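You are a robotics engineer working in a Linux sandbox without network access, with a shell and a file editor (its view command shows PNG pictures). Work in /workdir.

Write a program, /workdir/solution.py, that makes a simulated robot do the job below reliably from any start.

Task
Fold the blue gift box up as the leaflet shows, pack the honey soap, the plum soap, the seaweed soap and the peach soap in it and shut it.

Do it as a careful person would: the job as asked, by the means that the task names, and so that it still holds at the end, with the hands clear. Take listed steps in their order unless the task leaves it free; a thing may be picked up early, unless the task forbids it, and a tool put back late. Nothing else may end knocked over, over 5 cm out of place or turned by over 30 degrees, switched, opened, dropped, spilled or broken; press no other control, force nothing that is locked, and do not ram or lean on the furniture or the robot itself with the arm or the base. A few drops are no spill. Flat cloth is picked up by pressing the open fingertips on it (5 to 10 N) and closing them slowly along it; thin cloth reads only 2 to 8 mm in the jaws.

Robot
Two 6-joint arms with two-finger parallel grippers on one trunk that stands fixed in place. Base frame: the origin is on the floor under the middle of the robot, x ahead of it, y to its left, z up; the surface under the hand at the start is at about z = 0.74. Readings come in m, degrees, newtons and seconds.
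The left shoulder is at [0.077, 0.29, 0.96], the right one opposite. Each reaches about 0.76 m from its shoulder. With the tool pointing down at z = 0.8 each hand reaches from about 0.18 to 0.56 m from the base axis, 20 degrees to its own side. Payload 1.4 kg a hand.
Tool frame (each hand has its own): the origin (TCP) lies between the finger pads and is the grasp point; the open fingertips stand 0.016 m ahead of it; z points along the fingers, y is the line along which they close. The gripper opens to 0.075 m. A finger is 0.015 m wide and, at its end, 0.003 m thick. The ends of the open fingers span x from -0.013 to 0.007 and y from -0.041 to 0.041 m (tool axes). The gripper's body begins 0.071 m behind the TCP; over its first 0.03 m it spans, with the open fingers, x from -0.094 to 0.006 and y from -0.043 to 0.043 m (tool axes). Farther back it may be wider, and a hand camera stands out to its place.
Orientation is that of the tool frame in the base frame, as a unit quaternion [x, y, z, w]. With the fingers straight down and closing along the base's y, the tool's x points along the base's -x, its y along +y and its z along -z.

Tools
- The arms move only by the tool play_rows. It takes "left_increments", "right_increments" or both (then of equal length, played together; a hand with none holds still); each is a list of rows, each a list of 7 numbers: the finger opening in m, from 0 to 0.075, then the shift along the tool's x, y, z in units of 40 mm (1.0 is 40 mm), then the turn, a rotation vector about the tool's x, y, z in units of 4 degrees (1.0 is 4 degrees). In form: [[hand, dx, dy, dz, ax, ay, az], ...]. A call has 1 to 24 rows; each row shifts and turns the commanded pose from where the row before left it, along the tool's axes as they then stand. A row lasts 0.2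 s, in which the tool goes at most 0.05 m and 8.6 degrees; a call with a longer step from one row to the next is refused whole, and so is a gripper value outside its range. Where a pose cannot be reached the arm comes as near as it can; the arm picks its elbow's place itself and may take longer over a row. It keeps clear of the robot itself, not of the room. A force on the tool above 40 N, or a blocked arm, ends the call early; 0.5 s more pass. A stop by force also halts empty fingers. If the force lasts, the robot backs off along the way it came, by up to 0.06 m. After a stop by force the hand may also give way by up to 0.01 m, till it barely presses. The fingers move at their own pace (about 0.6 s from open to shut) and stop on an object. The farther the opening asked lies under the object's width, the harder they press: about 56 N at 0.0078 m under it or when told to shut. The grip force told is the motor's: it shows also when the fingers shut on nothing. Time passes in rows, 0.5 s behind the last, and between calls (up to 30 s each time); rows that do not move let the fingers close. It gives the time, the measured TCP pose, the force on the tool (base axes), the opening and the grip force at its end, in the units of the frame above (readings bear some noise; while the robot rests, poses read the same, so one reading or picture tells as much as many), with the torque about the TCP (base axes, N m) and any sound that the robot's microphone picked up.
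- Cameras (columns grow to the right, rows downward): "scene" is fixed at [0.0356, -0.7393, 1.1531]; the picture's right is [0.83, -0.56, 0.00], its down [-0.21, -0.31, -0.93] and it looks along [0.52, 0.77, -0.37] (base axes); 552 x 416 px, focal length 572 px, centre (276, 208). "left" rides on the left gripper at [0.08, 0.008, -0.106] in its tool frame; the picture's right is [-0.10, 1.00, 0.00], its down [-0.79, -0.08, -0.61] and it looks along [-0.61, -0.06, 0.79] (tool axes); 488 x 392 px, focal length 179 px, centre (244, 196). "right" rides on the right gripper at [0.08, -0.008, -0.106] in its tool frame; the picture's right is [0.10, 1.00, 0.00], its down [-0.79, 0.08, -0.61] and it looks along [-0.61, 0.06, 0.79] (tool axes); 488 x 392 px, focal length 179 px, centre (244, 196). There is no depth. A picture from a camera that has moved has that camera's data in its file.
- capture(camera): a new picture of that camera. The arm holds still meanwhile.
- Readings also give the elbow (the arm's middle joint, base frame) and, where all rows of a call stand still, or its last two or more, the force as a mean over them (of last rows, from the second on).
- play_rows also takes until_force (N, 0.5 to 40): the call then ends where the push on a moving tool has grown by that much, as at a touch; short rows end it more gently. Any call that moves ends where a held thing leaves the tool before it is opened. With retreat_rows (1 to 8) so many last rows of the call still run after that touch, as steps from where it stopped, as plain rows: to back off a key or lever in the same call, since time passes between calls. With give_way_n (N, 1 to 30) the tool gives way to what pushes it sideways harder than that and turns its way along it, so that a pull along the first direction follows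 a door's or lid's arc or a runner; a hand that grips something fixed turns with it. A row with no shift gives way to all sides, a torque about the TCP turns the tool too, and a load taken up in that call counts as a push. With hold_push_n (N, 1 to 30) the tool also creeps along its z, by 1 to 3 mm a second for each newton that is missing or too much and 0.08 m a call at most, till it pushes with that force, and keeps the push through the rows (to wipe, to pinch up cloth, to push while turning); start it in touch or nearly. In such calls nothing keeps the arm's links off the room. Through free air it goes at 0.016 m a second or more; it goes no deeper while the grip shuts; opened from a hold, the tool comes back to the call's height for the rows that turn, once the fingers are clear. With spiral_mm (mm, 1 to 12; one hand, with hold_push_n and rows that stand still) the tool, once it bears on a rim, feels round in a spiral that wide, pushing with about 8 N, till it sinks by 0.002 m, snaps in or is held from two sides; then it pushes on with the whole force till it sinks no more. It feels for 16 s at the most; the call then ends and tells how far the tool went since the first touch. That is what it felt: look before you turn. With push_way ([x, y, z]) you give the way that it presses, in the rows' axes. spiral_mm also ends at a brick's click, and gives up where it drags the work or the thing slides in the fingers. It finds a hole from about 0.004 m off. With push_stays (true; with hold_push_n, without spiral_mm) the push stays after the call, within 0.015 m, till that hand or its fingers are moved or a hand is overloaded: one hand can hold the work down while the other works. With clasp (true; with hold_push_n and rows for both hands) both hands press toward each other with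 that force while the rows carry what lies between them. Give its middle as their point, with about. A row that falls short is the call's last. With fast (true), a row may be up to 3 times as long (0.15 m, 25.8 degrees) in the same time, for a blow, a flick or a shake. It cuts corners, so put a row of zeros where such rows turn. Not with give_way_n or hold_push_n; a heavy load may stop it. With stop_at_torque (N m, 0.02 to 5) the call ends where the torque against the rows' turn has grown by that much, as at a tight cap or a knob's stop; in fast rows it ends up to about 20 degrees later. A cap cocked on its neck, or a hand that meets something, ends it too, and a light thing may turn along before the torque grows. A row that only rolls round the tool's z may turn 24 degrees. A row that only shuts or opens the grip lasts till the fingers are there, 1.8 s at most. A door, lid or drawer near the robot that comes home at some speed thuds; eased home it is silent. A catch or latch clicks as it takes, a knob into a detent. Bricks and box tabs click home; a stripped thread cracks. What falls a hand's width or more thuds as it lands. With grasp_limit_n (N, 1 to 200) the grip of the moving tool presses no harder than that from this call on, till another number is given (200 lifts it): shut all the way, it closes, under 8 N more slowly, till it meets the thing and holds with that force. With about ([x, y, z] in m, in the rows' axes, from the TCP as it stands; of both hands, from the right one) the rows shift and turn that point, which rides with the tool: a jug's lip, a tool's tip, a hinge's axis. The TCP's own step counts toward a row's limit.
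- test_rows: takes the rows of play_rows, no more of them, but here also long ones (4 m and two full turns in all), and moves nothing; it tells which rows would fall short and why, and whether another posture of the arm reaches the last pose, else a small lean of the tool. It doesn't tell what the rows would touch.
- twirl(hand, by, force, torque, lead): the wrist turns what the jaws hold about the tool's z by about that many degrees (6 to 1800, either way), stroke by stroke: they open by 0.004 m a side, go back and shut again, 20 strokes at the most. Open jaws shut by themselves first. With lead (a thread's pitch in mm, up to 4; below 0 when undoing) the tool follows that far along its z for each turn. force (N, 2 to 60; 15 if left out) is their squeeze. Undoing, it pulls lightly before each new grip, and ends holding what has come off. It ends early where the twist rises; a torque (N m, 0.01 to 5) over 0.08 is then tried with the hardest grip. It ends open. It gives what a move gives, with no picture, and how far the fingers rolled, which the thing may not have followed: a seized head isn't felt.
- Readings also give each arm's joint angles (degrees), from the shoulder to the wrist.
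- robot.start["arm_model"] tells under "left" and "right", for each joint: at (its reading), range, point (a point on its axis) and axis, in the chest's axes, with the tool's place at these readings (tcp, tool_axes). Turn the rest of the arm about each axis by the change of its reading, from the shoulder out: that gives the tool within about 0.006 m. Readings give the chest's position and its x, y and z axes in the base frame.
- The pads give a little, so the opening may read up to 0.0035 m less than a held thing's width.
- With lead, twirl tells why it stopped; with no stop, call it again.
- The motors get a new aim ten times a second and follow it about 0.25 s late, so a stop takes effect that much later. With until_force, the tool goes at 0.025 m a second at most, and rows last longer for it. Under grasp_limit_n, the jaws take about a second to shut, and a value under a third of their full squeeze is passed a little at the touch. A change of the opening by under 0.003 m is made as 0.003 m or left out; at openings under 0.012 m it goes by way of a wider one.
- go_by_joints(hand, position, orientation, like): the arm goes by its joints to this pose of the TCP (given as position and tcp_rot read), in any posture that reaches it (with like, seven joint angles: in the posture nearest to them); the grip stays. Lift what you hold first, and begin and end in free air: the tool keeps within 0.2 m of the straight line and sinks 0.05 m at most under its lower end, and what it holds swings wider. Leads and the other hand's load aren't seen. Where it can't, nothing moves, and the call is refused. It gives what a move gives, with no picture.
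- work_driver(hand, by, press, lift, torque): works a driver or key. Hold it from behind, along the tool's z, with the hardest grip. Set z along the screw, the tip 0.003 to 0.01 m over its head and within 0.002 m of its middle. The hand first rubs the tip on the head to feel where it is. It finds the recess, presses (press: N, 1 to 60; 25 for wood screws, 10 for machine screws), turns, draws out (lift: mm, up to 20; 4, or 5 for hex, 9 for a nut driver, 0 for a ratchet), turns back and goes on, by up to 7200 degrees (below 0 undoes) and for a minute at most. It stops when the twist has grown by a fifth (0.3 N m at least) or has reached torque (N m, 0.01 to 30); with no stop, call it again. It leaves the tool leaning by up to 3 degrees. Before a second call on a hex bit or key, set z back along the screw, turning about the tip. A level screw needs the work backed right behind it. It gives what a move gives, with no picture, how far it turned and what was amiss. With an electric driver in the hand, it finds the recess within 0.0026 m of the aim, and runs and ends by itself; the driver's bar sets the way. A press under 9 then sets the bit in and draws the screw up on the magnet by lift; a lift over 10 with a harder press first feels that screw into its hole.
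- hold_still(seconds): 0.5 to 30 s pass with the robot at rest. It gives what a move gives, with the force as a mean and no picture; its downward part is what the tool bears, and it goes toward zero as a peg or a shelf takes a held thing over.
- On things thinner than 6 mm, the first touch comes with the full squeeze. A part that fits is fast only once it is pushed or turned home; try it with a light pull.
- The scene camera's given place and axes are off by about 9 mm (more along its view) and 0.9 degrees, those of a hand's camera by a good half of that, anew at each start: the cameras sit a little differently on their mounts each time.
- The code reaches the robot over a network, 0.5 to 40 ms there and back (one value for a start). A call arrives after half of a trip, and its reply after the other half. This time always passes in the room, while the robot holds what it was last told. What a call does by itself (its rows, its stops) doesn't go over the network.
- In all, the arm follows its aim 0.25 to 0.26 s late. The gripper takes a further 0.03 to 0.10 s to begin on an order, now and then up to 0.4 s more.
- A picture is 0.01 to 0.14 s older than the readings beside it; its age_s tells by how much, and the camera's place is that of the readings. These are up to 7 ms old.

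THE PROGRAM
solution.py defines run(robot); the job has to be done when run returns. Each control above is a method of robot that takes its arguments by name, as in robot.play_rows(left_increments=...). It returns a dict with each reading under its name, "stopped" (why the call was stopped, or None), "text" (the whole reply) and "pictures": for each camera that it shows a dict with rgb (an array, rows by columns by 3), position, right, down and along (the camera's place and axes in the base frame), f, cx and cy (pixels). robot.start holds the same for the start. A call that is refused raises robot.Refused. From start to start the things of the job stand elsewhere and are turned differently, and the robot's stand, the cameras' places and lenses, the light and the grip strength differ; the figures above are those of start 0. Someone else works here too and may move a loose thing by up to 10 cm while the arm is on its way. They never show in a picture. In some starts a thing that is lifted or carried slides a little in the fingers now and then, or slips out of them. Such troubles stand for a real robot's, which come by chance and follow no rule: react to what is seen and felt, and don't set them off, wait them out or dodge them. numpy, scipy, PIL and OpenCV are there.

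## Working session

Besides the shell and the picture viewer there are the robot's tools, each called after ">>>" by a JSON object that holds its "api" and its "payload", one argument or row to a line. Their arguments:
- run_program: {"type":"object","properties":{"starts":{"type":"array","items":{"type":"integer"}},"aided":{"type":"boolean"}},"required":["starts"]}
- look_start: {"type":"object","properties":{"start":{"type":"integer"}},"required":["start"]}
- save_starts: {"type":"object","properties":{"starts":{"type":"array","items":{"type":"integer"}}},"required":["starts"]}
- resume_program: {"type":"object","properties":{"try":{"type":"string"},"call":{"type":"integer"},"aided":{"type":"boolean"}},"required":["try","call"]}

Start 0 reads:
t: 0.0
left_position: [0.3101, 0.124, 0.9614]
left_tcp_rot: [0.001, 1.0, -0.004, 0.001]
left_ft_force: [0.8, 1.0, 0.6]
left_ft_torque: [0.04, 0.01, -0.02]
left_grip_width: 0.0749
left_gripper_force: 0.0
left_joint angles: [30.7, 15.2, 0.0, 91.5, 72.9, 89.7, 30.6]
left_elbow: [0.137, 0.2541, 1.2151]
right_position: [0.2967, -0.1514, 1.0222]
right_tcp_rot: [-0.001, 1.0, 0.003, -0.001]
right_ft_force: [0.5, -0.5, 0.6]
right_ft_torque: [0.03, 0.03, 0.0]
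right_grip_width: 0.0749
right_gripper_force: 0.0
right_joint angles: [27.6, 10.7, 0.0, 83.3, 86.0, 89.6, 27.5]
right_elbow: [0.1212, -0.2683, 1.2191]
chest position: [0.0001, 0.0, 0.9599]
chest axes: [[1.0, 0.0004, 0.0], [-0.0004, 1.0, 0.0], [0.0, 0.0, 1.0]]
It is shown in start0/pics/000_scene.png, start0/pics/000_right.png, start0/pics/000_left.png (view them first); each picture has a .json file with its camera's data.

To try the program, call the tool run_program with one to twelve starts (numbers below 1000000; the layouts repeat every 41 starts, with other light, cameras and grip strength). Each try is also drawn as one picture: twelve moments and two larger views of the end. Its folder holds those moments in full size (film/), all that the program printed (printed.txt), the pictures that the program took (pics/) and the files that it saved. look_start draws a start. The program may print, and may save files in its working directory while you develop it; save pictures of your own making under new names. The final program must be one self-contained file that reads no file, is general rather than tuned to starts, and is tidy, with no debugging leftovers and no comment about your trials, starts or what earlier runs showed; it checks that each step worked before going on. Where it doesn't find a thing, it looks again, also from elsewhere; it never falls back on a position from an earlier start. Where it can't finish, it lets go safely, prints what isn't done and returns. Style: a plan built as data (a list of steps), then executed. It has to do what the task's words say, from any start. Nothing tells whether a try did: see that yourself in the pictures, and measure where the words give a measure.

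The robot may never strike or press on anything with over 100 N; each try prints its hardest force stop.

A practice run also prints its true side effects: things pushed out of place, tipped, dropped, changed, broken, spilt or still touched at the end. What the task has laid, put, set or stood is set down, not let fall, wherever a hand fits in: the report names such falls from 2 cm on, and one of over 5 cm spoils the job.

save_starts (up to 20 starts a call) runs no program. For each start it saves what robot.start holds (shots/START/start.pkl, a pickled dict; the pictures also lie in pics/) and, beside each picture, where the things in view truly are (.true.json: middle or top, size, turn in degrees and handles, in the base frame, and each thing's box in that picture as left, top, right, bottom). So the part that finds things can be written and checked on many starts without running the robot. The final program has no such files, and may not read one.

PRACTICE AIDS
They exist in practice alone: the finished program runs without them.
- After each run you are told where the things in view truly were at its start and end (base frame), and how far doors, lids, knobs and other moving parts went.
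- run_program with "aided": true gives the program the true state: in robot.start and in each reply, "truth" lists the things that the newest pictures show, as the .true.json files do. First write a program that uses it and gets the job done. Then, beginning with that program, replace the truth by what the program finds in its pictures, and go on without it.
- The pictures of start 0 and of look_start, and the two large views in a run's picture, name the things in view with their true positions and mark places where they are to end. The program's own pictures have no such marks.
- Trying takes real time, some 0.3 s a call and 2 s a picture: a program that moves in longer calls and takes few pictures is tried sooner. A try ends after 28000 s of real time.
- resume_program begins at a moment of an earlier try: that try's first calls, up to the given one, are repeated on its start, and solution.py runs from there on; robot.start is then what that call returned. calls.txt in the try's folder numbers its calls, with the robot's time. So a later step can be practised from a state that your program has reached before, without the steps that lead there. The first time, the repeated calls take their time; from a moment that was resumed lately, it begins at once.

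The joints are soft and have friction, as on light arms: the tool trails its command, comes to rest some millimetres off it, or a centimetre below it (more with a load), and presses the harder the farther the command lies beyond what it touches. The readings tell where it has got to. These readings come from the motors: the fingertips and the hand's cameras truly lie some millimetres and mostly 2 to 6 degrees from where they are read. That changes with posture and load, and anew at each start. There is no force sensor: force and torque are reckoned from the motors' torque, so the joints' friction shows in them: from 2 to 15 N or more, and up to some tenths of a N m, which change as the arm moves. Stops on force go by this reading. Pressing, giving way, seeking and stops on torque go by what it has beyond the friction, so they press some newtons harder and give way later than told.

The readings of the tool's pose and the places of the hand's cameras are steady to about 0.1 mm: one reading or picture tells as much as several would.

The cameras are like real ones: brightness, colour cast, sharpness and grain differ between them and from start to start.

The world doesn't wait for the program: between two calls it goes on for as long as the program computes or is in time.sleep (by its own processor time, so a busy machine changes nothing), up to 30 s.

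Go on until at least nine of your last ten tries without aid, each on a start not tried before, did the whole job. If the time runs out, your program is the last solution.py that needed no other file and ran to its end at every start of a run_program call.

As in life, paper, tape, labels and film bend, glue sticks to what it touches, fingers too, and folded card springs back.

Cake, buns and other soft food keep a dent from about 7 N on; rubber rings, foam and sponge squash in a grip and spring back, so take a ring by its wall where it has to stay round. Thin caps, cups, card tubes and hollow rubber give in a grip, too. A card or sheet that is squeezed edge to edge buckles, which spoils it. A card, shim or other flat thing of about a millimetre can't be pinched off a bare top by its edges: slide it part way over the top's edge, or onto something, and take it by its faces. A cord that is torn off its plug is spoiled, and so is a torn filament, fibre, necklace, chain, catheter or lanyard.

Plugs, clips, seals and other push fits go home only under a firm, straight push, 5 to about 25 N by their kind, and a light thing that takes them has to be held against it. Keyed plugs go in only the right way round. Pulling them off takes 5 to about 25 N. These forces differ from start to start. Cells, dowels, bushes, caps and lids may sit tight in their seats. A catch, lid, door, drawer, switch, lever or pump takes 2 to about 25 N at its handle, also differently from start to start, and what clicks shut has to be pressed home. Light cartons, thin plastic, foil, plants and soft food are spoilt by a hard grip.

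```bash
cd /workdir; ls -laR . | head -50; cat start0/pics/*.json; nproc; python3 --version
```

```text
.:
total 16
drwxr-xr-x  4 agent agent 4096 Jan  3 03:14 .
drwxr-xr-x 22 root  root  4096 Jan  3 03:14 ..
drwxr-xr-x  2 agent agent 4096 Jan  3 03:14 pics
drwxr-xr-x  3 agent agent 4096 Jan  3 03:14 start0

./pics:
total 8
drwxr-xr-x 2 agent agent 4096 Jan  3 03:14 .
drwxr-xr-x 4 agent agent 4096 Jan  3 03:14 ..

./start0:
total 12
drwxr-xr-x 3 agent agent 4096 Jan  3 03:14 .
drwxr-xr-x 4 agent agent 4096 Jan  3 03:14 ..
drwxr-xr-x 2 agent agent 4096 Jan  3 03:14 pics

./start0/pics:
total 900
drwxr-xr-x 2 agent agent   4096 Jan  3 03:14 .
drwxr-xr-x 3 agent agent   4096 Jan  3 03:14 ..
-rw-r--r-- 1 agent agent    198 Jan  1  1970 000_left.json
-rw-r--r-- 1 agent agent 255190 Jan  1  1970 000_left.png
-rw-r--r-- 1 agent agent    195 Jan  1  1970 000_right.json
-rw-r--r-- 1 agent agent 263719 Jan  1  1970 000_right.png
-rw-r--r-- 1 agent agent    199 Jan  1  1970 000_scene.json
-rw-r--r-- 1 agent agent 374124 Jan  1  1970 000_scene.png
{"position": [0.2303, 0.1321, 1.067], "right": [0.0981, 0.9952, -0.009], "down": [0.7842, -0.0717, 0.6163], "along": [0.6127, -0.0675, -0.7874], "f": 179.2, "cx": 244.0, "cy": 196.0, "age_s": 0.016}{"position": [0.2179, -0.1603, 1.1291], "right": [-0.1, 0.995, 0.0057], "down": [0.7872, 0.0756, 0.6121], "along": [0.6086, 0.0658, -0.7908], "f": 179.2, "cx": 244.0, "cy": 196.0, "age_s": 0.037}{"position": [0.0356, -0.7393, 1.1531], "right": [0.8273, -0.5618, 0.0], "down": [-0.2091, -0.3079, -0.9282], "along": [0.5215, 0.7679, -0.3721], "f": 571.5, "cx": 276.0, "cy": 208.0, "age_s": 0.046}2
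Python 3.13.15
```

View /workdir/start0/pics/000_scene.png

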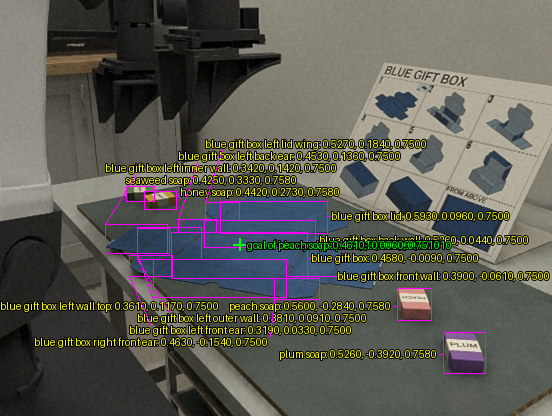

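View /workdir/start0/pics/000_right.png

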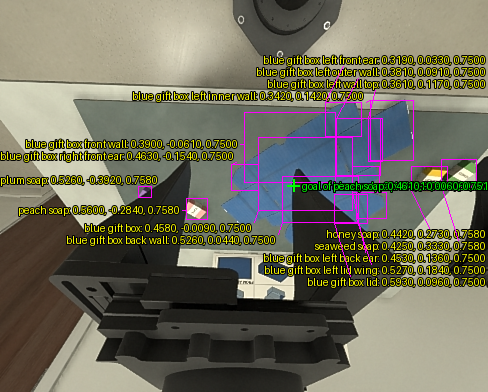

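View /workdir/start0/pics/000_left.png

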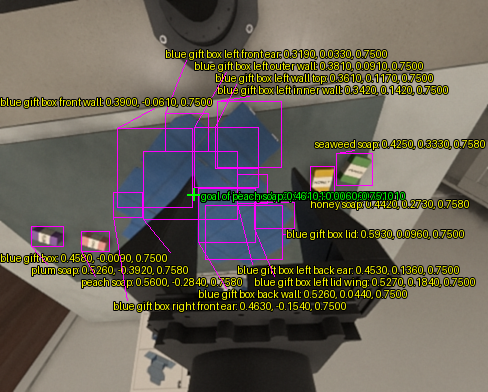

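>>> {"api": "save_starts", "payload": {
  "starts": [0,1,2,3,4,5,6,7,8,9,10,11,12,13,14,15,16,17,18,19]
}}

```text
shots/0: start.pkl, pics/000_scene.true.json, pics/000_right.true.json, pics/000_left.true.json
shots/1: start.pkl, pics/000_scene.true.json, pics/000_right.true.json, pics/000_left.true.json
shots/2: start.pkl, pics/000_scene.true.json, pics/000_right.true.json, pics/000_left.true.json
shots/3: start.pkl, pics/000_scene.true.json, pics/000_right.true.json, pics/000_left.true.json
shots/4: start.pkl, pics/000_scene.true.json, pics/000_right.true.json, pics/000_left.true.json
shots/5: start.pkl, pics/000_scene.true.json, pics/000_right.true.json, pics/000_left.true.json
shots/6: start.pkl, pics/000_scene.true.json, pics/000_right.true.json, pics/000_left.true.json
shots/7: start.pkl, pics/000_scene.true.json, pics/000_right.true.json, pics/000_left.true.json
shots/8: start.pkl, pics/000_scene.true.json, pics/000_right.true.json, pics/000_left.true.json
shots/9: start.pkl, pics/000_scene.true.json, pics/000_right.true.json, pics/000_left.true.json
shots/10: start.pkl, pics/000_scene.true.json, pics/000_right.true.json, pics/000_left.true.json
shots/11: start.pkl, pics/000_scene.true.json, pics/000_right.true.json, pics/000_left.true.json
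shots/12: start.pkl, pics/000_scene.true.json, pics/000_right.true.json, pics/000_left.true.json
shots/13: start.pkl, pics/000_scene.true.json, pics/000_right.true.json, pics/000_left.true.json
shots/14: start.pkl, pics/000_scene.true.json, pics/000_right.true.json, pics/000_left.true.json
shots/15: start.pkl, pics/000_scene.true.json, pics/000_right.true.json, pics/000_left.true.json
shots/16: start.pkl, pics/000_scene.true.json, pics/000_right.true.json, pics/000_left.true.json
shots/17: start.pkl, pics/000_scene.true.json, pics/000_right.true.json, pics/000_left.true.json
shots/18: start.pkl, pics/000_scene.true.json, pics/000_right.true.json, pics/000_left.true.json
shots/19: start.pkl, pics/000_scene.true.json, pics/000_right.true.json, pics/000_left.true.json
```

```bash
cd /workdir; ls -R shots/0; cat shots/0/pics/000_scene.true.json; echo; python3 -c "
import pickle
d=pickle.load(open('shots/0/start.pkl','rb'))
for k,v in d.items():
    if k=='pictures':
        for c,p in v.items(): print(c,{a:(b if a!='rgb' else b.shape) for a,b in p.items()})
    else: print(k,v)
"
```

```text
shots/0:
pics
start.pkl

shots/0/pics:
000_left.json
000_left.png
000_left.true.json
000_right.json
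000_right.png
000_right.true.json
000_scene.json
000_scene.png
000_scene.true.json
{"time_s": 0.0, "things": [{"name": "blue gift box", "centre": [0.458, -0.009, 0.75], "size": [0.191, 0.112, 0.002], "yaw": -52.0, "tilt": 0, "foot_top_z": [0.749, 0.751], "box": [171, 232, 307, 278]}, {"name": "honey soap", "centre": [0.442, 0.273, 0.758], "size": [0.054, 0.036, 0.018], "yaw": -4.0, "tilt": 0, "foot_top_z": [0.749, 0.767], "box": [144, 191, 176, 209]}, {"name": "blue gift box inside", "top": [0.461, -0.006, 0.751], "size": [0.152, 0.086], "yaw": -52.0}, {"name": "plum soap", "centre": [0.526, -0.392, 0.758], "size": [0.054, 0.036, 0.018], "yaw": -130.0, "tilt": 0, "foot_top_z": [0.749, 0.767], "box": [443, 332, 485, 373]}, {"name": "seaweed soap", "centre": [0.425, 0.333, 0.758], "size": [0.054, 0.036, 0.018], "yaw": 158.0, "tilt": 0, "foot_top_z": [0.749, 0.767], "box": [126, 186, 154, 201]}, {"name": "peach soap", "centre": [0.56, -0.284, 0.758], "size": [0.054, 0.036, 0.018], "yaw": 52.0, "tilt": 0, "foot_top_z": [0.749, 0.767], "box": [397, 288, 431, 320]}, {"name": "blue gift box left inner wall", "centre": [0.342, 0.142, 0.75], "handles": [[0.329, 0.159, 0.75]], "moves": "turns", "axis": [0.79, 0.61, 0.0], "pivot": [0.36, 0.118, 0.75], "now": -0.0, "shut_open": [90.0, 0.0], "box": [105, 224, 167, 253]}, {"name": "blue gift box left wall top", "centre": [0.361, 0.117, 0.75], "moves": "turns", "axis": [0.79, 0.61, 0.0], "pivot": [0.363, 0.115, 0.75], "now": -0.0, "shut_open": [90.0, 0.0], "box": [137, 228, 169, 253]}, {"name": "blue gift box left outer wall", "centre": [0.381, 0.091, 0.75], "moves": "turns", "axis": [0.79, 0.61, 0.0], "pivot": [0.4, 0.067, 0.75], "now": 0.0, "shut_open": [90.0, 0.0], "box": [137, 227, 201, 259]}, {"name": "blue gift box left front ear",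 "centre": [0.319, 0.033, 0.75], "handles": [[0.31, 0.051, 0.75]], "moves": "turns", "axis": [0.79, 0.61, 0.0], "pivot": [0.332, 0.012, 0.75], "now": -0.0, "shut_open": [90.0, 0.0], "box": [129, 255, 172, 276]}, {"name": "blue gift box left back ear", "centre": [0.453, 0.136, 0.75], "handles": [[0.438, 0.149, 0.75]], "moves": "turns", "axis": [0.79, 0.61, 0.0], "pivot": [0.469, 0.118, 0.75], "now": 0.0, "shut_open": [90.0, 0.0], "box": [178, 219, 216, 232]}, {"name": "blue gift box front wall", "centre": [0.39, -0.061, 0.75], "moves": "turns", "axis": [-0.61, 0.79, 0.0], "pivot": [0.414, -0.043, 0.75], "now": 0.0, "shut_open": [90.0, 0.0], "box": [153, 259, 286, 297]}, {"name": "blue gift box left lid wing", "centre": [0.527, 0.184, 0.75], "handles": [[0.523, 0.208, 0.75]], "moves": "turns", "axis": [0.79, 0.61, 0.0], "pivot": [0.539, 0.164, 0.75], "now": 0.0, "shut_open": [90.0, 0.0], "box": [205, 202, 239, 220]}, {"name": "blue gift box back wall", "centre": [0.526, 0.044, 0.75], "moves": "turns", "axis": [0.61, -0.79, 0.0], "pivot": [0.502, 0.025, 0.75], "now": -0.0, "shut_open": [90.0, 0.0], "box": [204, 220, 315, 247]}, {"name": "blue gift box right front ear", "centre": [0.463, -0.154, 0.75], "handles": [[0.478, -0.167, 0.75]], "moves": "turns", "axis": [-0.79, -0.61, 0.0], "pivot": [0.447, -0.136, 0.75], "now": -0.0, "shut_open": [90.0, 0.0], "box": [274, 278, 319, 299]}, {"name": "blue gift box lid", "centre": [0.593, 0.096, 0.75], "moves": "turns", "axis": [0.61, -0.79, 0.0], "pivot": [0.55, 0.062, 0.75], "now": 0.0, "shut_open": [90.0, 0.0], "box": [220, 201, 327, 233]}]}
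stopped None
text t: 0.0
left_position: [0.3101, 0.124, 0.9614]
left_tcp_rot: [0.001, 1.0, -0.004, 0.001]
left_ft_force: [0.8, 1.0, 0.6]
left_ft_torque: [0.04, 0.01, -0.02]
left_grip_width: 0.0749
left_gripper_force: 0.0
left_joint angles: [30.7, 15.2, 0.0, 91.5, 72.9, 89.7, 30.6]
left_elbow: [0.137, 0.2541, 1.2151]
right_position: [0.2967, -0.1514, 1.0222]
right_tcp_rot: [-0.001, 1.0, 0.003, -0.001]
right_ft_force: [0.5, -0.5, 0.6]
right_ft_torque: [0.03, 0.03, 0.0]
right_grip_width: 0.0749
right_gripper_force: 0.0
right_joint angles: [27.6, 10.7, 0.0, 83.3, 86.0, 89.6, 27.5]
right_elbow: [0.1212, -0.2683, 1.2191]
chest position: [0.0001, 0.0, 0.9599]
chest axes: [[1.0, 0.0004, 0.0], [-0.0004, 1.0, 0.0], [0.0, 0.0, 1.0]]
t 0.0
left_position [0.3101, 0.124, 0.9614]
left_tcp_rot [0.001, 1.0, -0.004, 0.001]
left_ft_force [0.8, 1.0, 0.6]
left_ft_torque [0.04, 0.01, -0.02]
left_grip_width 0.0749
left_gripper_force 0.0
left_joint angles [30.7, 15.2, 0.0, 91.5, 72.9, 89.7, 30.6]
left_elbow [0.137, 0.2541, 1.2151]
right_position [0.2967, -0.1514, 1.0222]
right_tcp_rot [-0.001, 1.0, 0.003, -0.001]
right_ft_force [0.5, -0.5, 0.6]
right_ft_torque [0.03, 0.03, 0.0]
right_grip_width 0.0749
right_gripper_force 0.0
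right_joint angles [27.6, 10.7, 0.0, 83.3, 86.0, 89.6, 27.5]
right_elbow [0.1212, -0.2683, 1.2191]
chest position [0.0001, 0.0, 0.9599]
chest axes [[1.0, 0.0004, 0.0], [-0.0004, 1.0, 0.0], [0.0, 0.0, 1.0]]
scene {'position': array([ 0.0356, -0.7393,  1.1531]), 'right': array([ 0.8273, -0.5618,  0.    ]), 'down': array([-0.2091, -0.3079, -0.9282]), 'along': array([ 0.5215,  0.7679, -0.3721]), 'f': 571.5, 'cx': 276.0, 'cy': 208.0, 'age_s': 0.046, 'rgb': (416, 552, 3)}
right {'position': array([ 0.2179, -0.1603,  1.1291]), 'right': array([-0.1   ,  0.995 ,  0.0057]), 'down': array([0.7872, 0.0756, 0.6121]), 'along': array([ 0.6086,  0.0658, -0.7908]), 'f': 179.2, 'cx': 244.0, 'cy': 196.0, 'age_s': 0.037, 'rgb': (392, 488, 3)}
left {'position': array([0.2303, 0.1321, 1.067 ]), 'right': array([ 0.0981,  0.9952, -0.009 ]), 'down': array([ 0.7842, -0.0717,  0.6163]), 'along': array([ 0.6127, -0.0675, -0.7874]), 'f': 179.2, 'cx': 244.0, 'cy': 196.0, 'age_s': 0.016, 'rgb': (392, 488, 3)}
arm_model {'left': {'at': [30.74, 15.23, 0.0, 91.46, 72.95, 89.65, 30.65], 'range': [[-148.0, 173.0], [-88.0, 118.0], [0.0, 0.0], [2.0, 175.0], [-88.0, 88.0], [2.0, 178.0], [-118.0, 118.0]], 'point': [[0.06, 0.3, -0.0409], [0.0772, 0.2898, 0.0], [0.0772, 0.2898, 0.0], [0.1368, 0.2543, 0.2547], [0.3533, 0.1256, 0.2418], [0.3877, 0.1052, 0.1681], [0.3538, 0.1251, 0.1325]], 'axis': [[0.0, 0.0, -1.0], [0.5111, 0.8595, 0.0], [0.0, 0.0, 0.0], [0.5111, 0.8595, 0.0], [0.5111, 0.8595, 0.0], [0.8595, -0.5111, 0.0063], [-0.0023, 0.0085, 1.0]], 'slides': [False, False, False, False, False, False, False], 'tcp': [0.3101, 0.124, 0.0014], 'tool_axes': [[-1.0, 0.0016, -0.0023], [0.0016, 1.0, -0.0085], [0.0023, -0.0085, -1.0]]}, 'right': {'at': [27.62, 10.66, 0.0, 83.3, 85.98, 89.59, 27.52], 'range': [[-148.0, 173.0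], [-88.0, 118.0], [0.0, 0.0], [2.0, 175.0], [-88.0, 88.0], [2.0, 178.0], [-118.0, 118.0]], 'point': [[0.06, -0.3, -0.0409], [0.0777, -0.2907, 0.0], [0.0777, -0.2907, 0.0], [0.121, -0.2681, 0.2594], [0.3412, -0.1528, 0.3024], [0.3763, -0.1345, 0.2284], [0.3412, -0.1526, 0.1931]], 'axis': [[0.0, 0.0, 1.0], [-0.4637, 0.886, 0.0], [0.0, 0.0, 0.0], [-0.4637, 0.886, 0.0], [-0.4637, 0.886, 0.0], [-0.886, -0.4637, -0.0009], [-0.0025, 0.0067, -1.0]], 'slides': [False, False, False, False, False, False, False], 'tcp': [0.2969, -0.1518, 0.0622], 'tool_axes': [[-1.0, -0.0017, 0.0025], [-0.0017, 1.0, 0.0067], [-0.0025, 0.0067, -1.0]]}}
```

>>> {"api": "save_starts", "payload": {
  "starts": [20,21,22,23,24,25,26,27,28,29]
}}

```text
shots/20: start.pkl, pics/000_scene.true.json, pics/000_right.true.json, pics/000_left.true.json
shots/21: start.pkl, pics/000_scene.true.json, pics/000_right.true.json, pics/000_left.true.json
shots/22: start.pkl, pics/000_scene.true.json, pics/000_right.true.json, pics/000_left.true.json
shots/23: start.pkl, pics/000_scene.true.json, pics/000_right.true.json, pics/000_left.true.json
shots/24: start.pkl, pics/000_scene.true.json, pics/000_right.true.json, pics/000_left.true.json
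shots/25: start.pkl, pics/000_scene.true.json, pics/000_right.true.json, pics/000_left.true.json
shots/26: start.pkl, pics/000_scene.true.json, pics/000_right.true.json, pics/000_left.true.json
shots/27: start.pkl, pics/000_scene.true.json, pics/000_right.true.json, pics/000_left.true.json
shots/28: start.pkl, pics/000_scene.true.json, pics/000_right.true.json, pics/000_left.true.json
shots/29: start.pkl, pics/000_scene.true.json, pics/000_right.true.json, pics/000_left.true.json
```

```bash
cd /workdir; mkdir -p v; python3 -c "
from PIL import Image
im=Image.open('shots/0/pics/000_scene.png'); im.resize((1656,1248),Image.LANCZOS).save('v/a.png')
ims=[Image.open(f'shots/{i}/pics/000_scene.png') for i in range(12)]
W=Image.new('RGB',(552*3,416*4))
for i,m in enumerate(ims): W.paste(m,(552*(i%3),416*(i//3)))
W.save('v/b.png')
"
```

```text
(no output)
```

View /workdir/v/a.png

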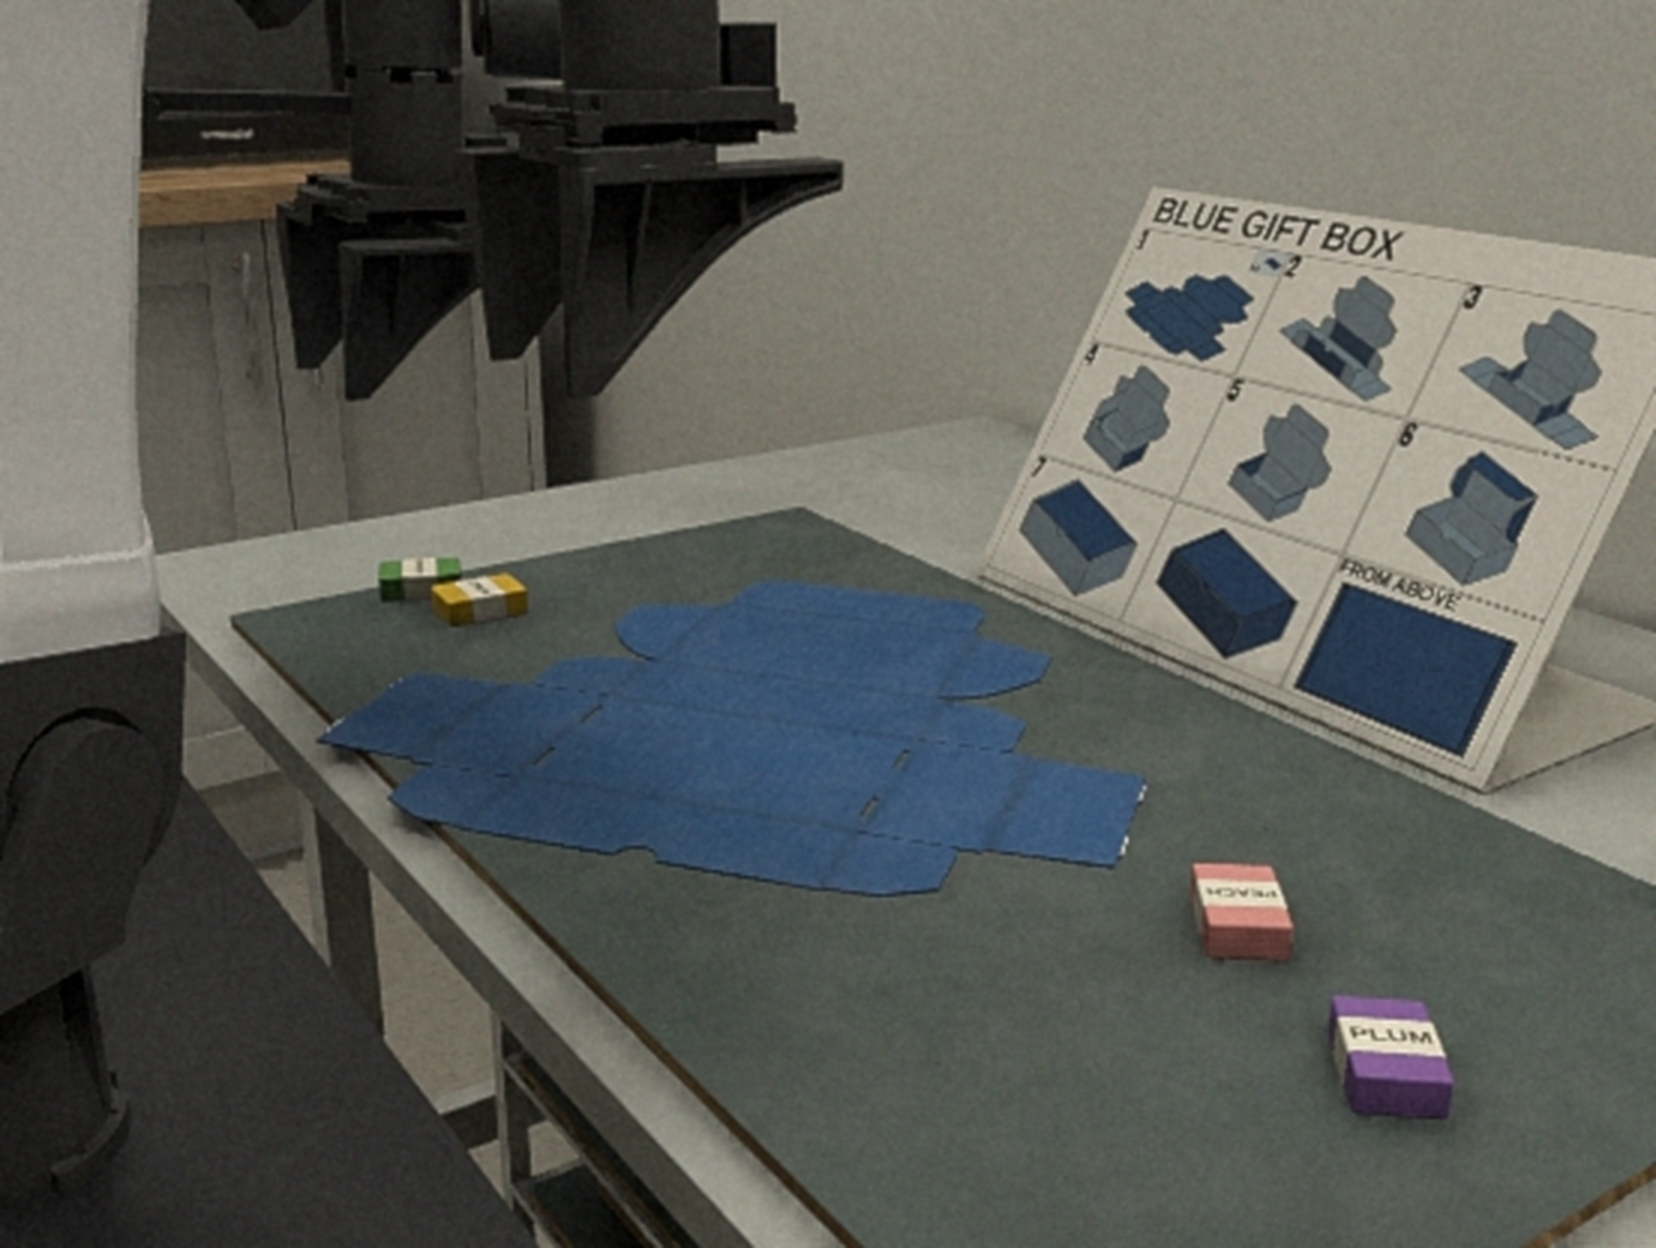

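View /workdir/v/b.png

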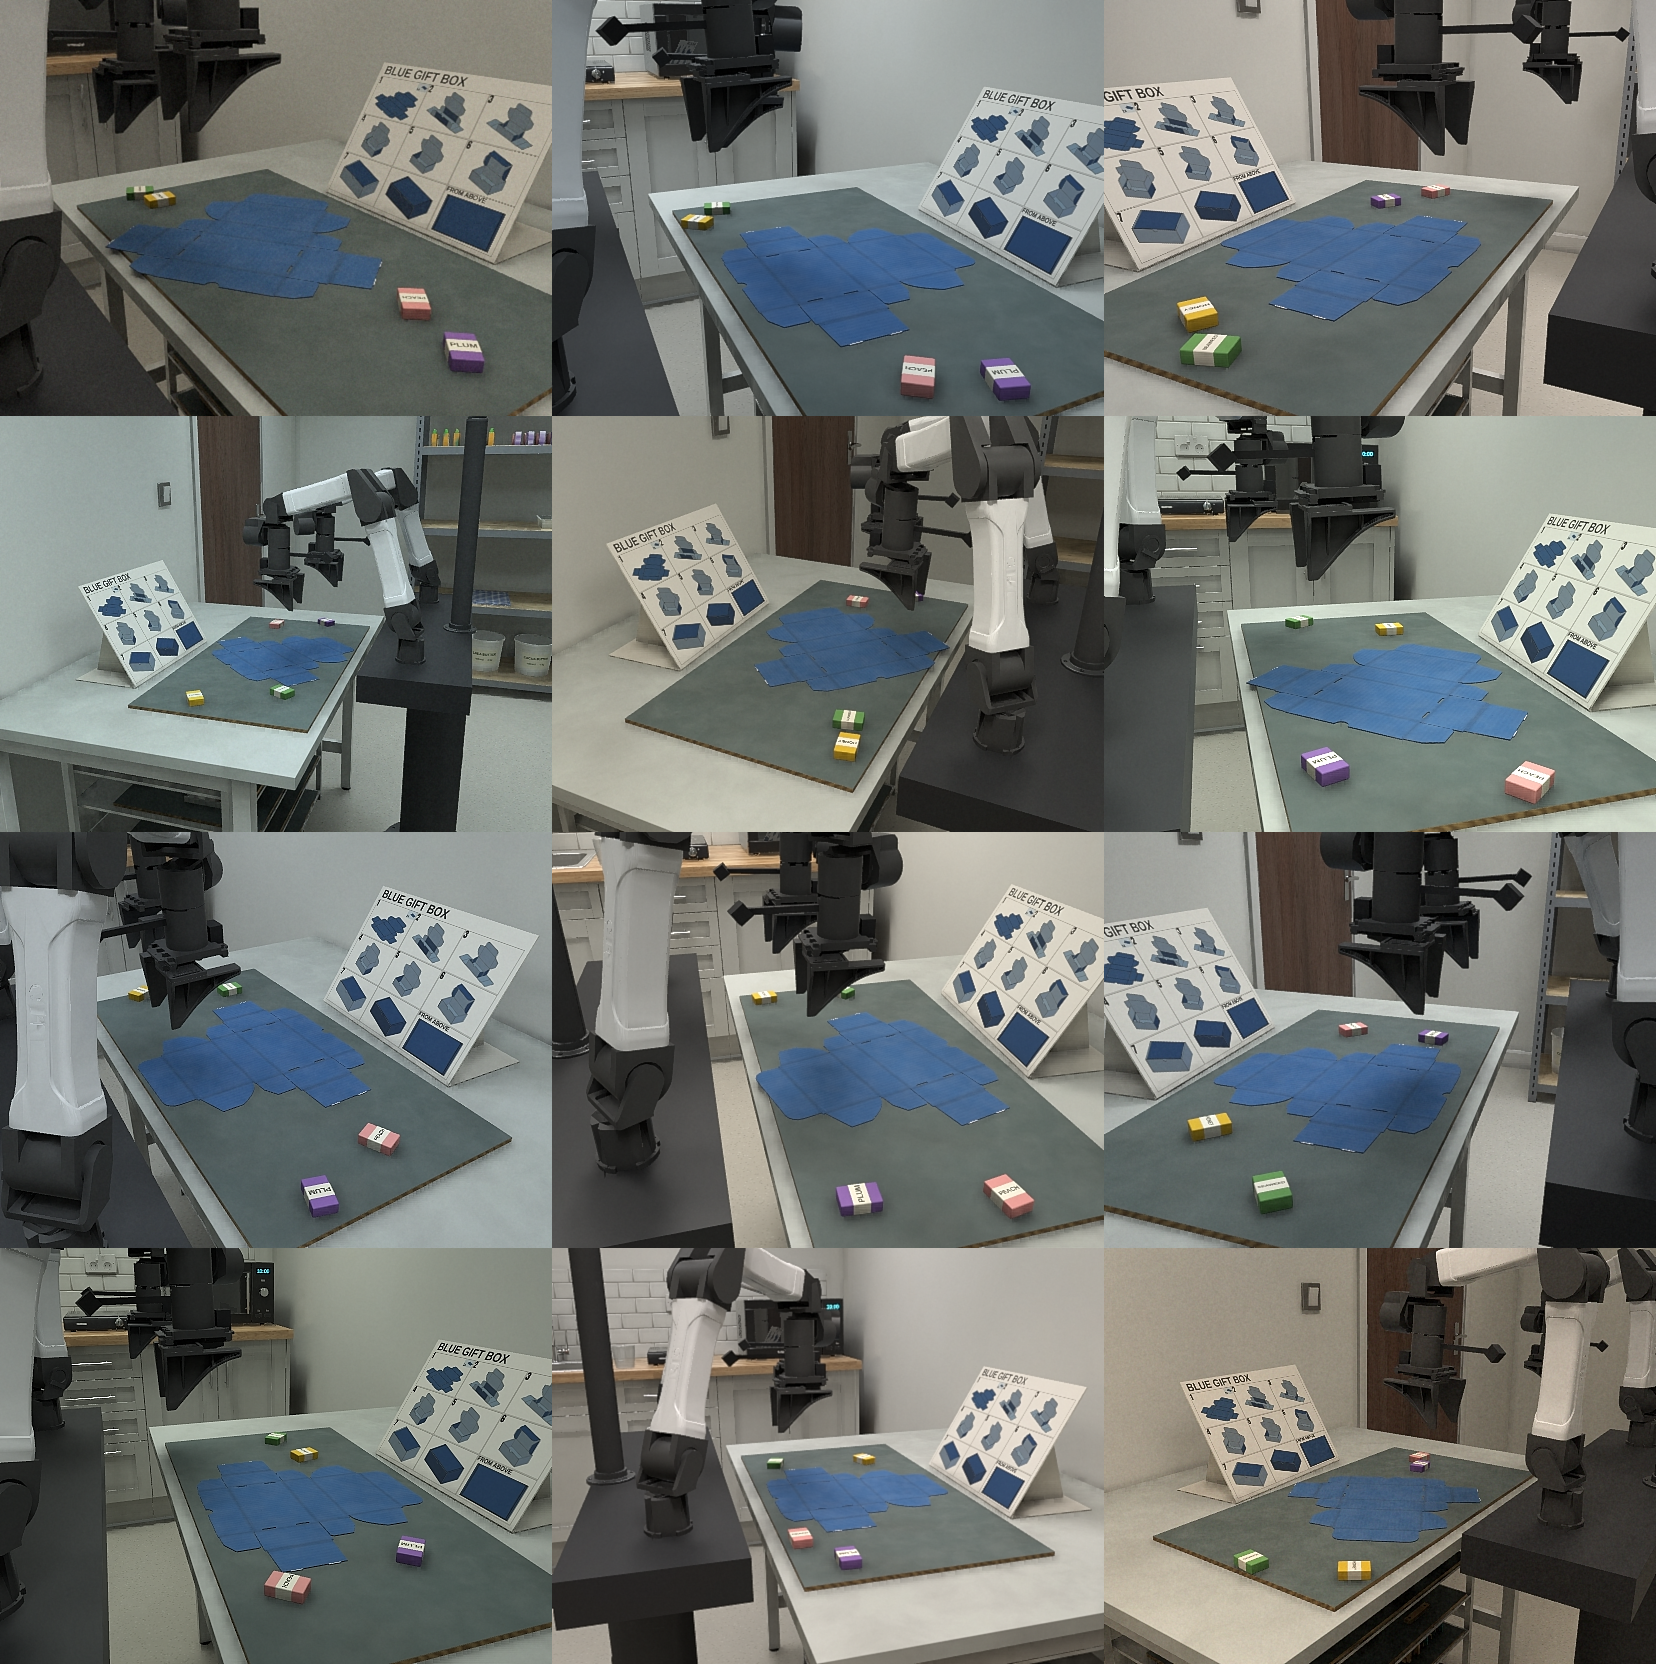

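```bash
cd /workdir; cat > tr.py <<'E'
import json,numpy as np,sys
allp={}
for i in range(30):
    T={}
    for c in ['scene','left','right']:
        for t in json.load(open(f'shots/{i}/pics/000_{c}.true.json'))['things']: T[t['name']]=t
    b=T['blue gift box']; 
    print(i,b['centre'],b['size'],b['yaw'],[ (n.split()[0],T[n]['centre'][:2],T[n]['yaw']) for n in T if 'soap' in n], T.get('blue gift box inside',{}).get('size'))
    a=np.radians(b['yaw']); R=np.array([[np.cos(a),-np.sin(a),0],[np.sin(a),np.cos(a),0],[0,0,1]])
    for n,t in T.items():
        d=allp.setdefault(n,{})
        for k in ['centre','pivot','top']:
            if k in t: d.setdefault(k,[]).append(R.T@(np.array(t[k])-b['centre']))
        if 'axis' in t: d.setdefault('axis',[]).append(R.T@np.array(t['axis']))
        if 'handles' in t: d.setdefault('h',[]).append(R.T@(np.array(t['handles'][0])-b['centre']))
        if 'shut_open' in t: d.setdefault('so',[]).append(t['shut_open'])
np.set_printoptions(precision=4,suppress=True)
for n,d in allp.items():
    if 'soap' in n: continue
    print(n)
    for k,v in d.items(): print('   ',k,len(v),np.mean(v,0),np.std(v,0))
E
python3 tr.py
```

```text
0 [0.458, -0.009, 0.75] [0.191, 0.112, 0.002] -52.0 [('honey', [0.442, 0.273], -4.0), ('plum', [0.526, -0.392], -130.0), ('seaweed', [0.425, 0.333], 158.0), ('peach', [0.56, -0.284], 52.0)] [0.152, 0.086]
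1 [0.444, 0.04, 0.75] [0.191, 0.112, 0.002] -90.0 [('honey', [0.33, 0.335], -41.0), ('plum', [0.526, -0.326], 73.0), ('seaweed', [0.388, 0.405], 166.0), ('peach', [0.44, -0.282], 54.0)] [0.152, 0.086]
2 [0.47, 0.121, 0.75] [0.191, 0.112, 0.002] -92.0 [('honey', [0.578, 0.412], -31.0), ('plum', [0.604, -0.144], 56.0), ('seaweed', [0.502, 0.469], -161.0), ('peach', [0.541, -0.26], 66.0)] [0.152, 0.086]
3 [0.497, 0.105, 0.75] [0.191, 0.112, 0.002] 138.0 [('honey', [0.555, 0.445], -54.0), ('plum', [0.405, -0.303], 145.0), ('seaweed', [0.363, 0.346], 154.0), ('peach', [0.565, -0.228], -94.0)] [0.152, 0.086]
4 [0.415, -0.051, 0.75] [0.191, 0.112, 0.002] -131.0 [('honey', [0.298, 0.276], -78.0), ('plum', [0.403, -0.44], 42.0), ('seaweed', [0.326, 0.202], -165.0), ('peach', [0.526, -0.34], 6.0)] [0.152, 0.086]
5 [0.432, 0.005, 0.75] [0.191, 0.112, 0.002] -44.0 [('honey', [0.557, 0.348], -1.0), ('plum', [0.306, -0.199], 107.0), ('seaweed', [0.379, 0.458], -149.0), ('peach', [0.518, -0.294], 36.0)] [0.152, 0.086]
6 [0.542, 0.102, 0.75] [0.191, 0.112, 0.002] 91.0 [('honey', [0.372, 0.481], -152.0), ('plum', [0.366, -0.282], 74.0), ('seaweed', [0.569, 0.394], 0.0), ('peach', [0.511, -0.234], -65.0)] [0.152, 0.086]
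7 [0.526, 0.008, 0.75] [0.191, 0.112, 0.002] 104.0 [('honey', [0.308, 0.359], -173.0), ('plum', [0.324, -0.335], -4.0), ('seaweed', [0.498, 0.348], -55.0), ('peach', [0.51, -0.378], -81.0)] [0.152, 0.086]
8 [0.444, 0.04, 0.75] [0.191, 0.112, 0.002] -90.0 [('honey', [0.616, 0.274], 46.0), ('plum', [0.419, -0.224], -10.0), ('seaweed', [0.455, 0.388], 130.0), ('peach', [0.596, -0.22], 47.0)] [0.152, 0.086]
9 [0.444, 0.04, 0.75] [0.191, 0.112, 0.002] -90.0 [('honey', [0.593, 0.247], -168.0), ('plum', [0.591, -0.195], 50.0), ('seaweed', [0.569, 0.38], -136.0), ('peach', [0.385, -0.225], 141.0)] [0.152, 0.086]
10 [0.395, 0.092, 0.75] [0.191, 0.112, 0.002] -90.0 [('honey', [0.572, 0.325], -68.0), ('plum', [0.344, -0.265], 87.0), ('seaweed', [0.331, 0.361], -112.0), ('peach', [0.285, -0.159], -90.0)] [0.152, 0.086]
11 [0.535, 0.091, 0.75] [0.191, 0.112, 0.002] 31.0 [('honey', [0.34, 0.463], 38.0), ('plum', [0.565, -0.121], -82.0), ('seaweed', [0.503, 0.539], -9.0), ('peach', [0.61, -0.192], 87.0)] [0.152, 0.086]
12 [0.344, 0.14, 0.75] [0.191, 0.112, 0.002] -90.0 [('honey', [0.436, 0.338], -27.0), ('plum', [0.226, -0.179], -140.0), ('seaweed', [0.447, 0.517], 63.0), ('peach', [0.358, -0.182], 113.0)] [0.152, 0.086]
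13 [0.444, 0.04, 0.75] [0.191, 0.112, 0.002] -90.0 [('honey', [0.345, 0.276], -93.0), ('plum', [0.372, -0.298], -63.0), ('seaweed', [0.548, 0.267], -67.0), ('peach', [0.571, -0.275], -142.0)] [0.152, 0.086]
14 [0.464, -0.066, 0.75] [0.191, 0.112, 0.002] 51.0 [('honey', [0.351, 0.384], 30.0), ('plum', [0.471, -0.295], 81.0), ('seaweed', [0.514, 0.209], 110.0), ('peach', [0.26, -0.347], -91.0)] [0.152, 0.086]
15 [0.344, -0.06, 0.75] [0.191, 0.112, 0.002] -90.0 [('honey', [0.409, 0.201], 102.0), ('plum', [0.44, -0.326], -158.0), ('seaweed', [0.385, 0.31], 104.0), ('peach', [0.419, -0.425], -175.0)] [0.152, 0.086]
16 [0.451, 0.089, 0.75] [0.191, 0.112, 0.002] -151.0 [('honey', [0.463, 0.41], -83.0), ('plum', [0.284, -0.217], -68.0), ('seaweed', [0.337, 0.308], -139.0), ('peach', [0.448, -0.31], 106.0)] [0.152, 0.086]
17 [0.502, -0.038, 0.75] [0.191, 0.112, 0.002] 20.0 [('honey', [0.567, 0.369], -115.0), ('plum', [0.6, -0.207], 172.0), ('seaweed', [0.343, 0.292], 86.0), ('peach', [0.366, -0.249], -121.0)] [0.152, 0.086]
18 [0.394, 0.04, 0.75] [0.191, 0.112, 0.002] -90.0 [('honey', [0.407, 0.422], -142.0), ('plum', [0.303, -0.264], 176.0), ('seaweed', [0.523, 0.336], 36.0), ('peach', [0.548, -0.184], 7.0)] [0.152, 0.086]
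19 [0.444, 0.04, 0.75] [0.191, 0.112, 0.002] -90.0 [('honey', [0.366, 0.344], 147.0), ('plum', [0.62, -0.285], -64.0), ('seaweed', [0.523, 0.3], -129.0), ('peach', [0.419, -0.265], 68.0)] [0.152, 0.086]
20 [0.344, -0.01, 0.75] [0.191, 0.112, 0.002] -90.0 [('honey', [0.517, 0.261], -45.0), ('plum', [0.345, -0.397], 32.0), ('seaweed', [0.438, 0.378], 14.0), ('peach', [0.464, -0.374], 101.0)] [0.152, 0.086]
21 [0.344, 0.09, 0.75] [0.191, 0.112, 0.002] -90.0 [('honey', [0.436, 0.333], -46.0), ('plum', [0.236, -0.124], 148.0), ('seaweed', [0.423, 0.484], -26.0), ('peach', [0.49, -0.2], -46.0)] [0.152, 0.086]
22 [0.372, -0.006, 0.75] [0.191, 0.112, 0.002] -131.0 [('honey', [0.261, 0.189], -130.0), ('plum', [0.298, -0.335], 73.0), ('seaweed', [0.466, 0.386], 32.0), ('peach', [0.415, -0.368], -169.0)] [0.152, 0.086]
23 [0.444, -0.01, 0.75] [0.191, 0.112, 0.002] -90.0 [('honey', [0.576, 0.369], -109.0), ('plum', [0.37, -0.324], -51.0), ('seaweed', [0.493, 0.327], 129.0), ('peach', [0.5, -0.272], 41.0)] [0.152, 0.086]
24 [0.524, -0.014, 0.75] [0.191, 0.112, 0.002] 123.0 [('honey', [0.386, 0.278], 123.0), ('plum', [0.533, -0.289], -158.0), ('seaweed', [0.313, 0.306], -55.0), ('peach', [0.461, -0.408], 64.0)] [0.152, 0.086]
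25 [0.444, 0.04, 0.75] [0.191, 0.112, 0.002] -90.0 [('honey', [0.339, 0.242], -137.0), ('plum', [0.568, -0.158], -172.0), ('seaweed', [0.373, 0.357], 150.0), ('peach', [0.441, -0.277], 59.0)] [0.152, 0.086]
26 [0.431, 0.089, 0.75] [0.191, 0.112, 0.002] 23.0 [('honey', [0.263, 0.414], 29.0), ('plum', [0.389, -0.136], -3.0), ('seaweed', [0.496, 0.379], 172.0), ('peach', [0.521, -0.188], -149.0)] [0.152, 0.086]
27 [0.316, 0.03, 0.75] [0.191, 0.112, 0.002] -104.0 [('honey', [0.376, 0.336], 139.0), ('plum', [0.442, -0.32], 119.0), ('seaweed', [0.453, 0.296], 78.0), ('peach', [0.344, -0.306], -77.0)] [0.152, 0.086]
28 [0.344, 0.04, 0.75] [0.191, 0.112, 0.002] -90.0 [('honey', [0.511, 0.356], -94.0), ('plum', [0.294, -0.335], 137.0), ('seaweed', [0.451, 0.238], 80.0), ('peach', [0.479, -0.212], 59.0)] [0.152, 0.086]
29 [0.444, 0.04, 0.75] [0.191, 0.112, 0.002] -90.0 [('honey', [0.339, 0.282], 111.0), ('plum', [0.623, -0.188], 151.0), ('seaweed', [0.357, 0.396], -113.0), ('peach', [0.358, -0.228], -102.0)] [0.152, 0.086]
blue gift box
    centre 30 [0. 0. 0.] [0. 0. 0.]
blue gift box inside
    top 30 [0.0001 0.004  0.001 ] [0.0002 0.0002 0.    ]
blue gift box left inner wall
    centre 19 [-0.19    0.0001  0.    ] [0.0002 0.0007 0.    ]
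    pivot 19 [-0.1607  0.0001  0.    ] [0.0004 0.0005 0.    ]
    axis 19 [0.0002 1.0002 0.    ] [0.0034 0.0013 0.    ]
    h 19 [-0.212   0.0001  0.    ] [0.0001 0.0009 0.    ]
    so 19 [90.  0.] [0. 0.]
blue gift box left wall top
    centre 20 [-0.1582 -0.      0.    ] [0.0003 0.0007 0.    ]
    pivot 20 [-0.1559 -0.0001  0.    ] [0.0003 0.0007 0.    ]
    axis 20 [0.0003 1.0002 0.    ] [0.0033 0.0013 0.    ]
    so 20 [90.  0.] [0. 0.]
blue gift box left outer wall
    centre 24 [-0.126   0.0001  0.    ] [0.0002 0.0004 0.    ]
    pivot 24 [-0.0959  0.0001  0.    ] [0.0002 0.0005 0.    ]
    axis 24 [0.0005 1.0001 0.    ] [0.0032 0.0012 0.    ]
    so 24 [90.  0.] [0. 0.]
blue gift box left front ear
    centre 24 [-0.118  -0.0842  0.    ] [0.0002 0.0005 0.    ]
    pivot 24 [-0.0935 -0.0867  0.    ] [0.0006 0.0004 0.    ]
    axis 24 [0.0002 1.0003 0.    ] [0.0037 0.0012 0.    ]
    h 24 [-0.1374 -0.0808  0.    ] [0.0005 0.0006 0.    ]
    so 24 [90.  0.] [0. 0.]
blue gift box left back ear
    centre 17 [-0.118   0.0844  0.    ] [0.0003 0.0006 0.    ]
    pivot 17 [-0.0933  0.0863  0.    ] [0.0005 0.0005 0.    ]
    axis 17 [0.0009 0.9999 0.    ] [0.0024 0.0009 0.    ]
    h 17 [-0.1373  0.0803  0.    ] [0.0005 0.0006 0.    ]
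    so 17 [90.  0.] [0. 0.]
blue gift box front wall
    centre 22 [-0.     -0.0858  0.    ] [0.0003 0.0003 0.    ]
    pivot 22 [ 0.    -0.056  0.   ] [0.0003 0.0002 0.    ]
    axis 22 [-1.0003  0.0002  0.    ] [0.0013 0.0039 0.    ]
    so 22 [90.  0.] [0. 0.]
blue gift box left lid wing
    centre 10 [-0.11    0.1725  0.    ] [0.0008 0.0007 0.    ]
    pivot 10 [-0.0875  0.1701  0.    ] [0.0007 0.0007 0.    ]
    axis 10 [0.0013 1.0003 0.    ] [0.0032 0.0021 0.    ]
    h 10 [-0.1315  0.1839  0.    ] [0.0009 0.0009 0.    ]
    so 10 [90.  0.] [0. 0.]
blue gift box back wall
    centre 20 [0.     0.0861 0.    ] [0.0004 0.0003 0.    ]
    pivot 20 [0.     0.0559 0.    ] [0.0004 0.0003 0.    ]
    axis 20 [ 1.0005 -0.0005  0.    ] [0.0019 0.0045 0.    ]
    so 20 [90.  0.] [0. 0.]
blue gift box right front ear
    centre 22 [ 0.1181 -0.0842  0.    ] [0.0005 0.0006 0.    ]
    pivot 22 [ 0.0932 -0.0862  0.    ] [0.0004 0.0005 0.    ]
    axis 22 [-0.     -1.0005  0.    ] [0.0039 0.0016 0.    ]
    h 22 [ 0.1372 -0.0803  0.    ] [0.0004 0.0006 0.    ]
    so 22 [90.  0.] [0. 0.]
blue gift box lid
    centre 9 [0.0001 0.1708 0.    ] [0.0007 0.0002 0.    ]
    pivot 9 [0.    0.116 0.   ] [0.0006 0.0004 0.    ]
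    axis 9 [ 1.0003 -0.0014  0.    ] [0.0022 0.0033 0.    ]
    so 9 [90.  0.] [0. 0.]
blue gift box right outer wall
    centre 24 [ 0.126 -0.     0.   ] [0.0002 0.0005 0.    ]
    pivot 24 [ 0.096 -0.     0.   ] [0.0002 0.0004 0.    ]
    axis 24 [ 0.0001 -1.0004  0.    ] [0.0038 0.0016 0.    ]
    so 24 [90.  0.] [0. 0.]
blue gift box right wall top
    centre 23 [0.1582 0.0001 0.    ] [0.0003 0.0005 0.    ]
    pivot 23 [0.1559 0.     0.    ] [0.0002 0.0005 0.    ]
    axis 23 [ 0.0003 -1.0004  0.    ] [0.0037 0.0016 0.    ]
    so 23 [90.  0.] [0. 0.]
gift box work board
    centre 12 [-0.0022  0.063  -0.006 ] [0.0167 0.0184 0.    ]
blue gift box tuck flap
    centre 8 [0.0002 0.2525 0.    ] [0.0013 0.0003 0.    ]
    pivot 8 [-0.      0.2257  0.    ] [0.0011 0.0004 0.    ]
    axis 8 [ 1.0006 -0.0009  0.    ] [0.0022 0.0032 0.    ]
    h 8 [0.0001 0.2717 0.    ] [0.0012 0.0004 0.    ]
    so 8 [90.  0.] [0. 0.]
blue gift box right inner wall
    centre 20 [ 0.1901 -0.      0.    ] [0.0002 0.0006 0.    ]
    pivot 20 [ 0.1606 -0.      0.    ] [0.0005 0.0005 0.    ]
    axis 20 [ 0.0002 -1.0005  0.    ] [0.0039 0.0017 0.    ]
    h 20 [0.212 0.    0.   ] [0.0002 0.0009 0.    ]
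    so 20 [90.  0.] [0. 0.]
blue gift box right back ear
    centre 17 [0.1181 0.0842 0.    ] [0.0004 0.0004 0.    ]
    pivot 17 [0.0933 0.0867 0.    ] [0.0006 0.0004 0.    ]
    axis 17 [-0.0003 -1.0003  0.    ] [0.0034 0.0015 0.    ]
    h 17 [0.1373 0.0807 0.    ] [0.0005 0.0006 0.    ]
    so 17 [90.  0.] [0. 0.]
blue gift box right lid wing
    centre 9 [0.1103 0.1722 0.    ] [0.001  0.0005 0.    ]
    pivot 9 [0.0879 0.1696 0.    ] [0.0008 0.0005 0.    ]
    axis 9 [-0.0012 -1.0005  0.    ] [0.0049 0.0021 0.    ]
    h 9 [0.1319 0.1835 0.    ] [0.0011 0.0006 0.    ]
    so 9 [90.  0.] [0. 0.]
```

```bash
cd /workdir; python3 -c "
from PIL import Image
ims=[Image.open(f'shots/{i}/pics/000_scene.png') for i in range(12,30)]
W=Image.new('RGB',(552*3,416*3))
for i,m in enumerate(ims[:9]): W.paste(m,(552*(i%3),416*(i//3)))
W.save('v/b.png')
im=Image.open('shots/6/pics/000_scene.png').crop((320,40,552,260)).resize((1392,1320),Image.LANCZOS).save('v/a.png')
"
```

```text
(no output)
```

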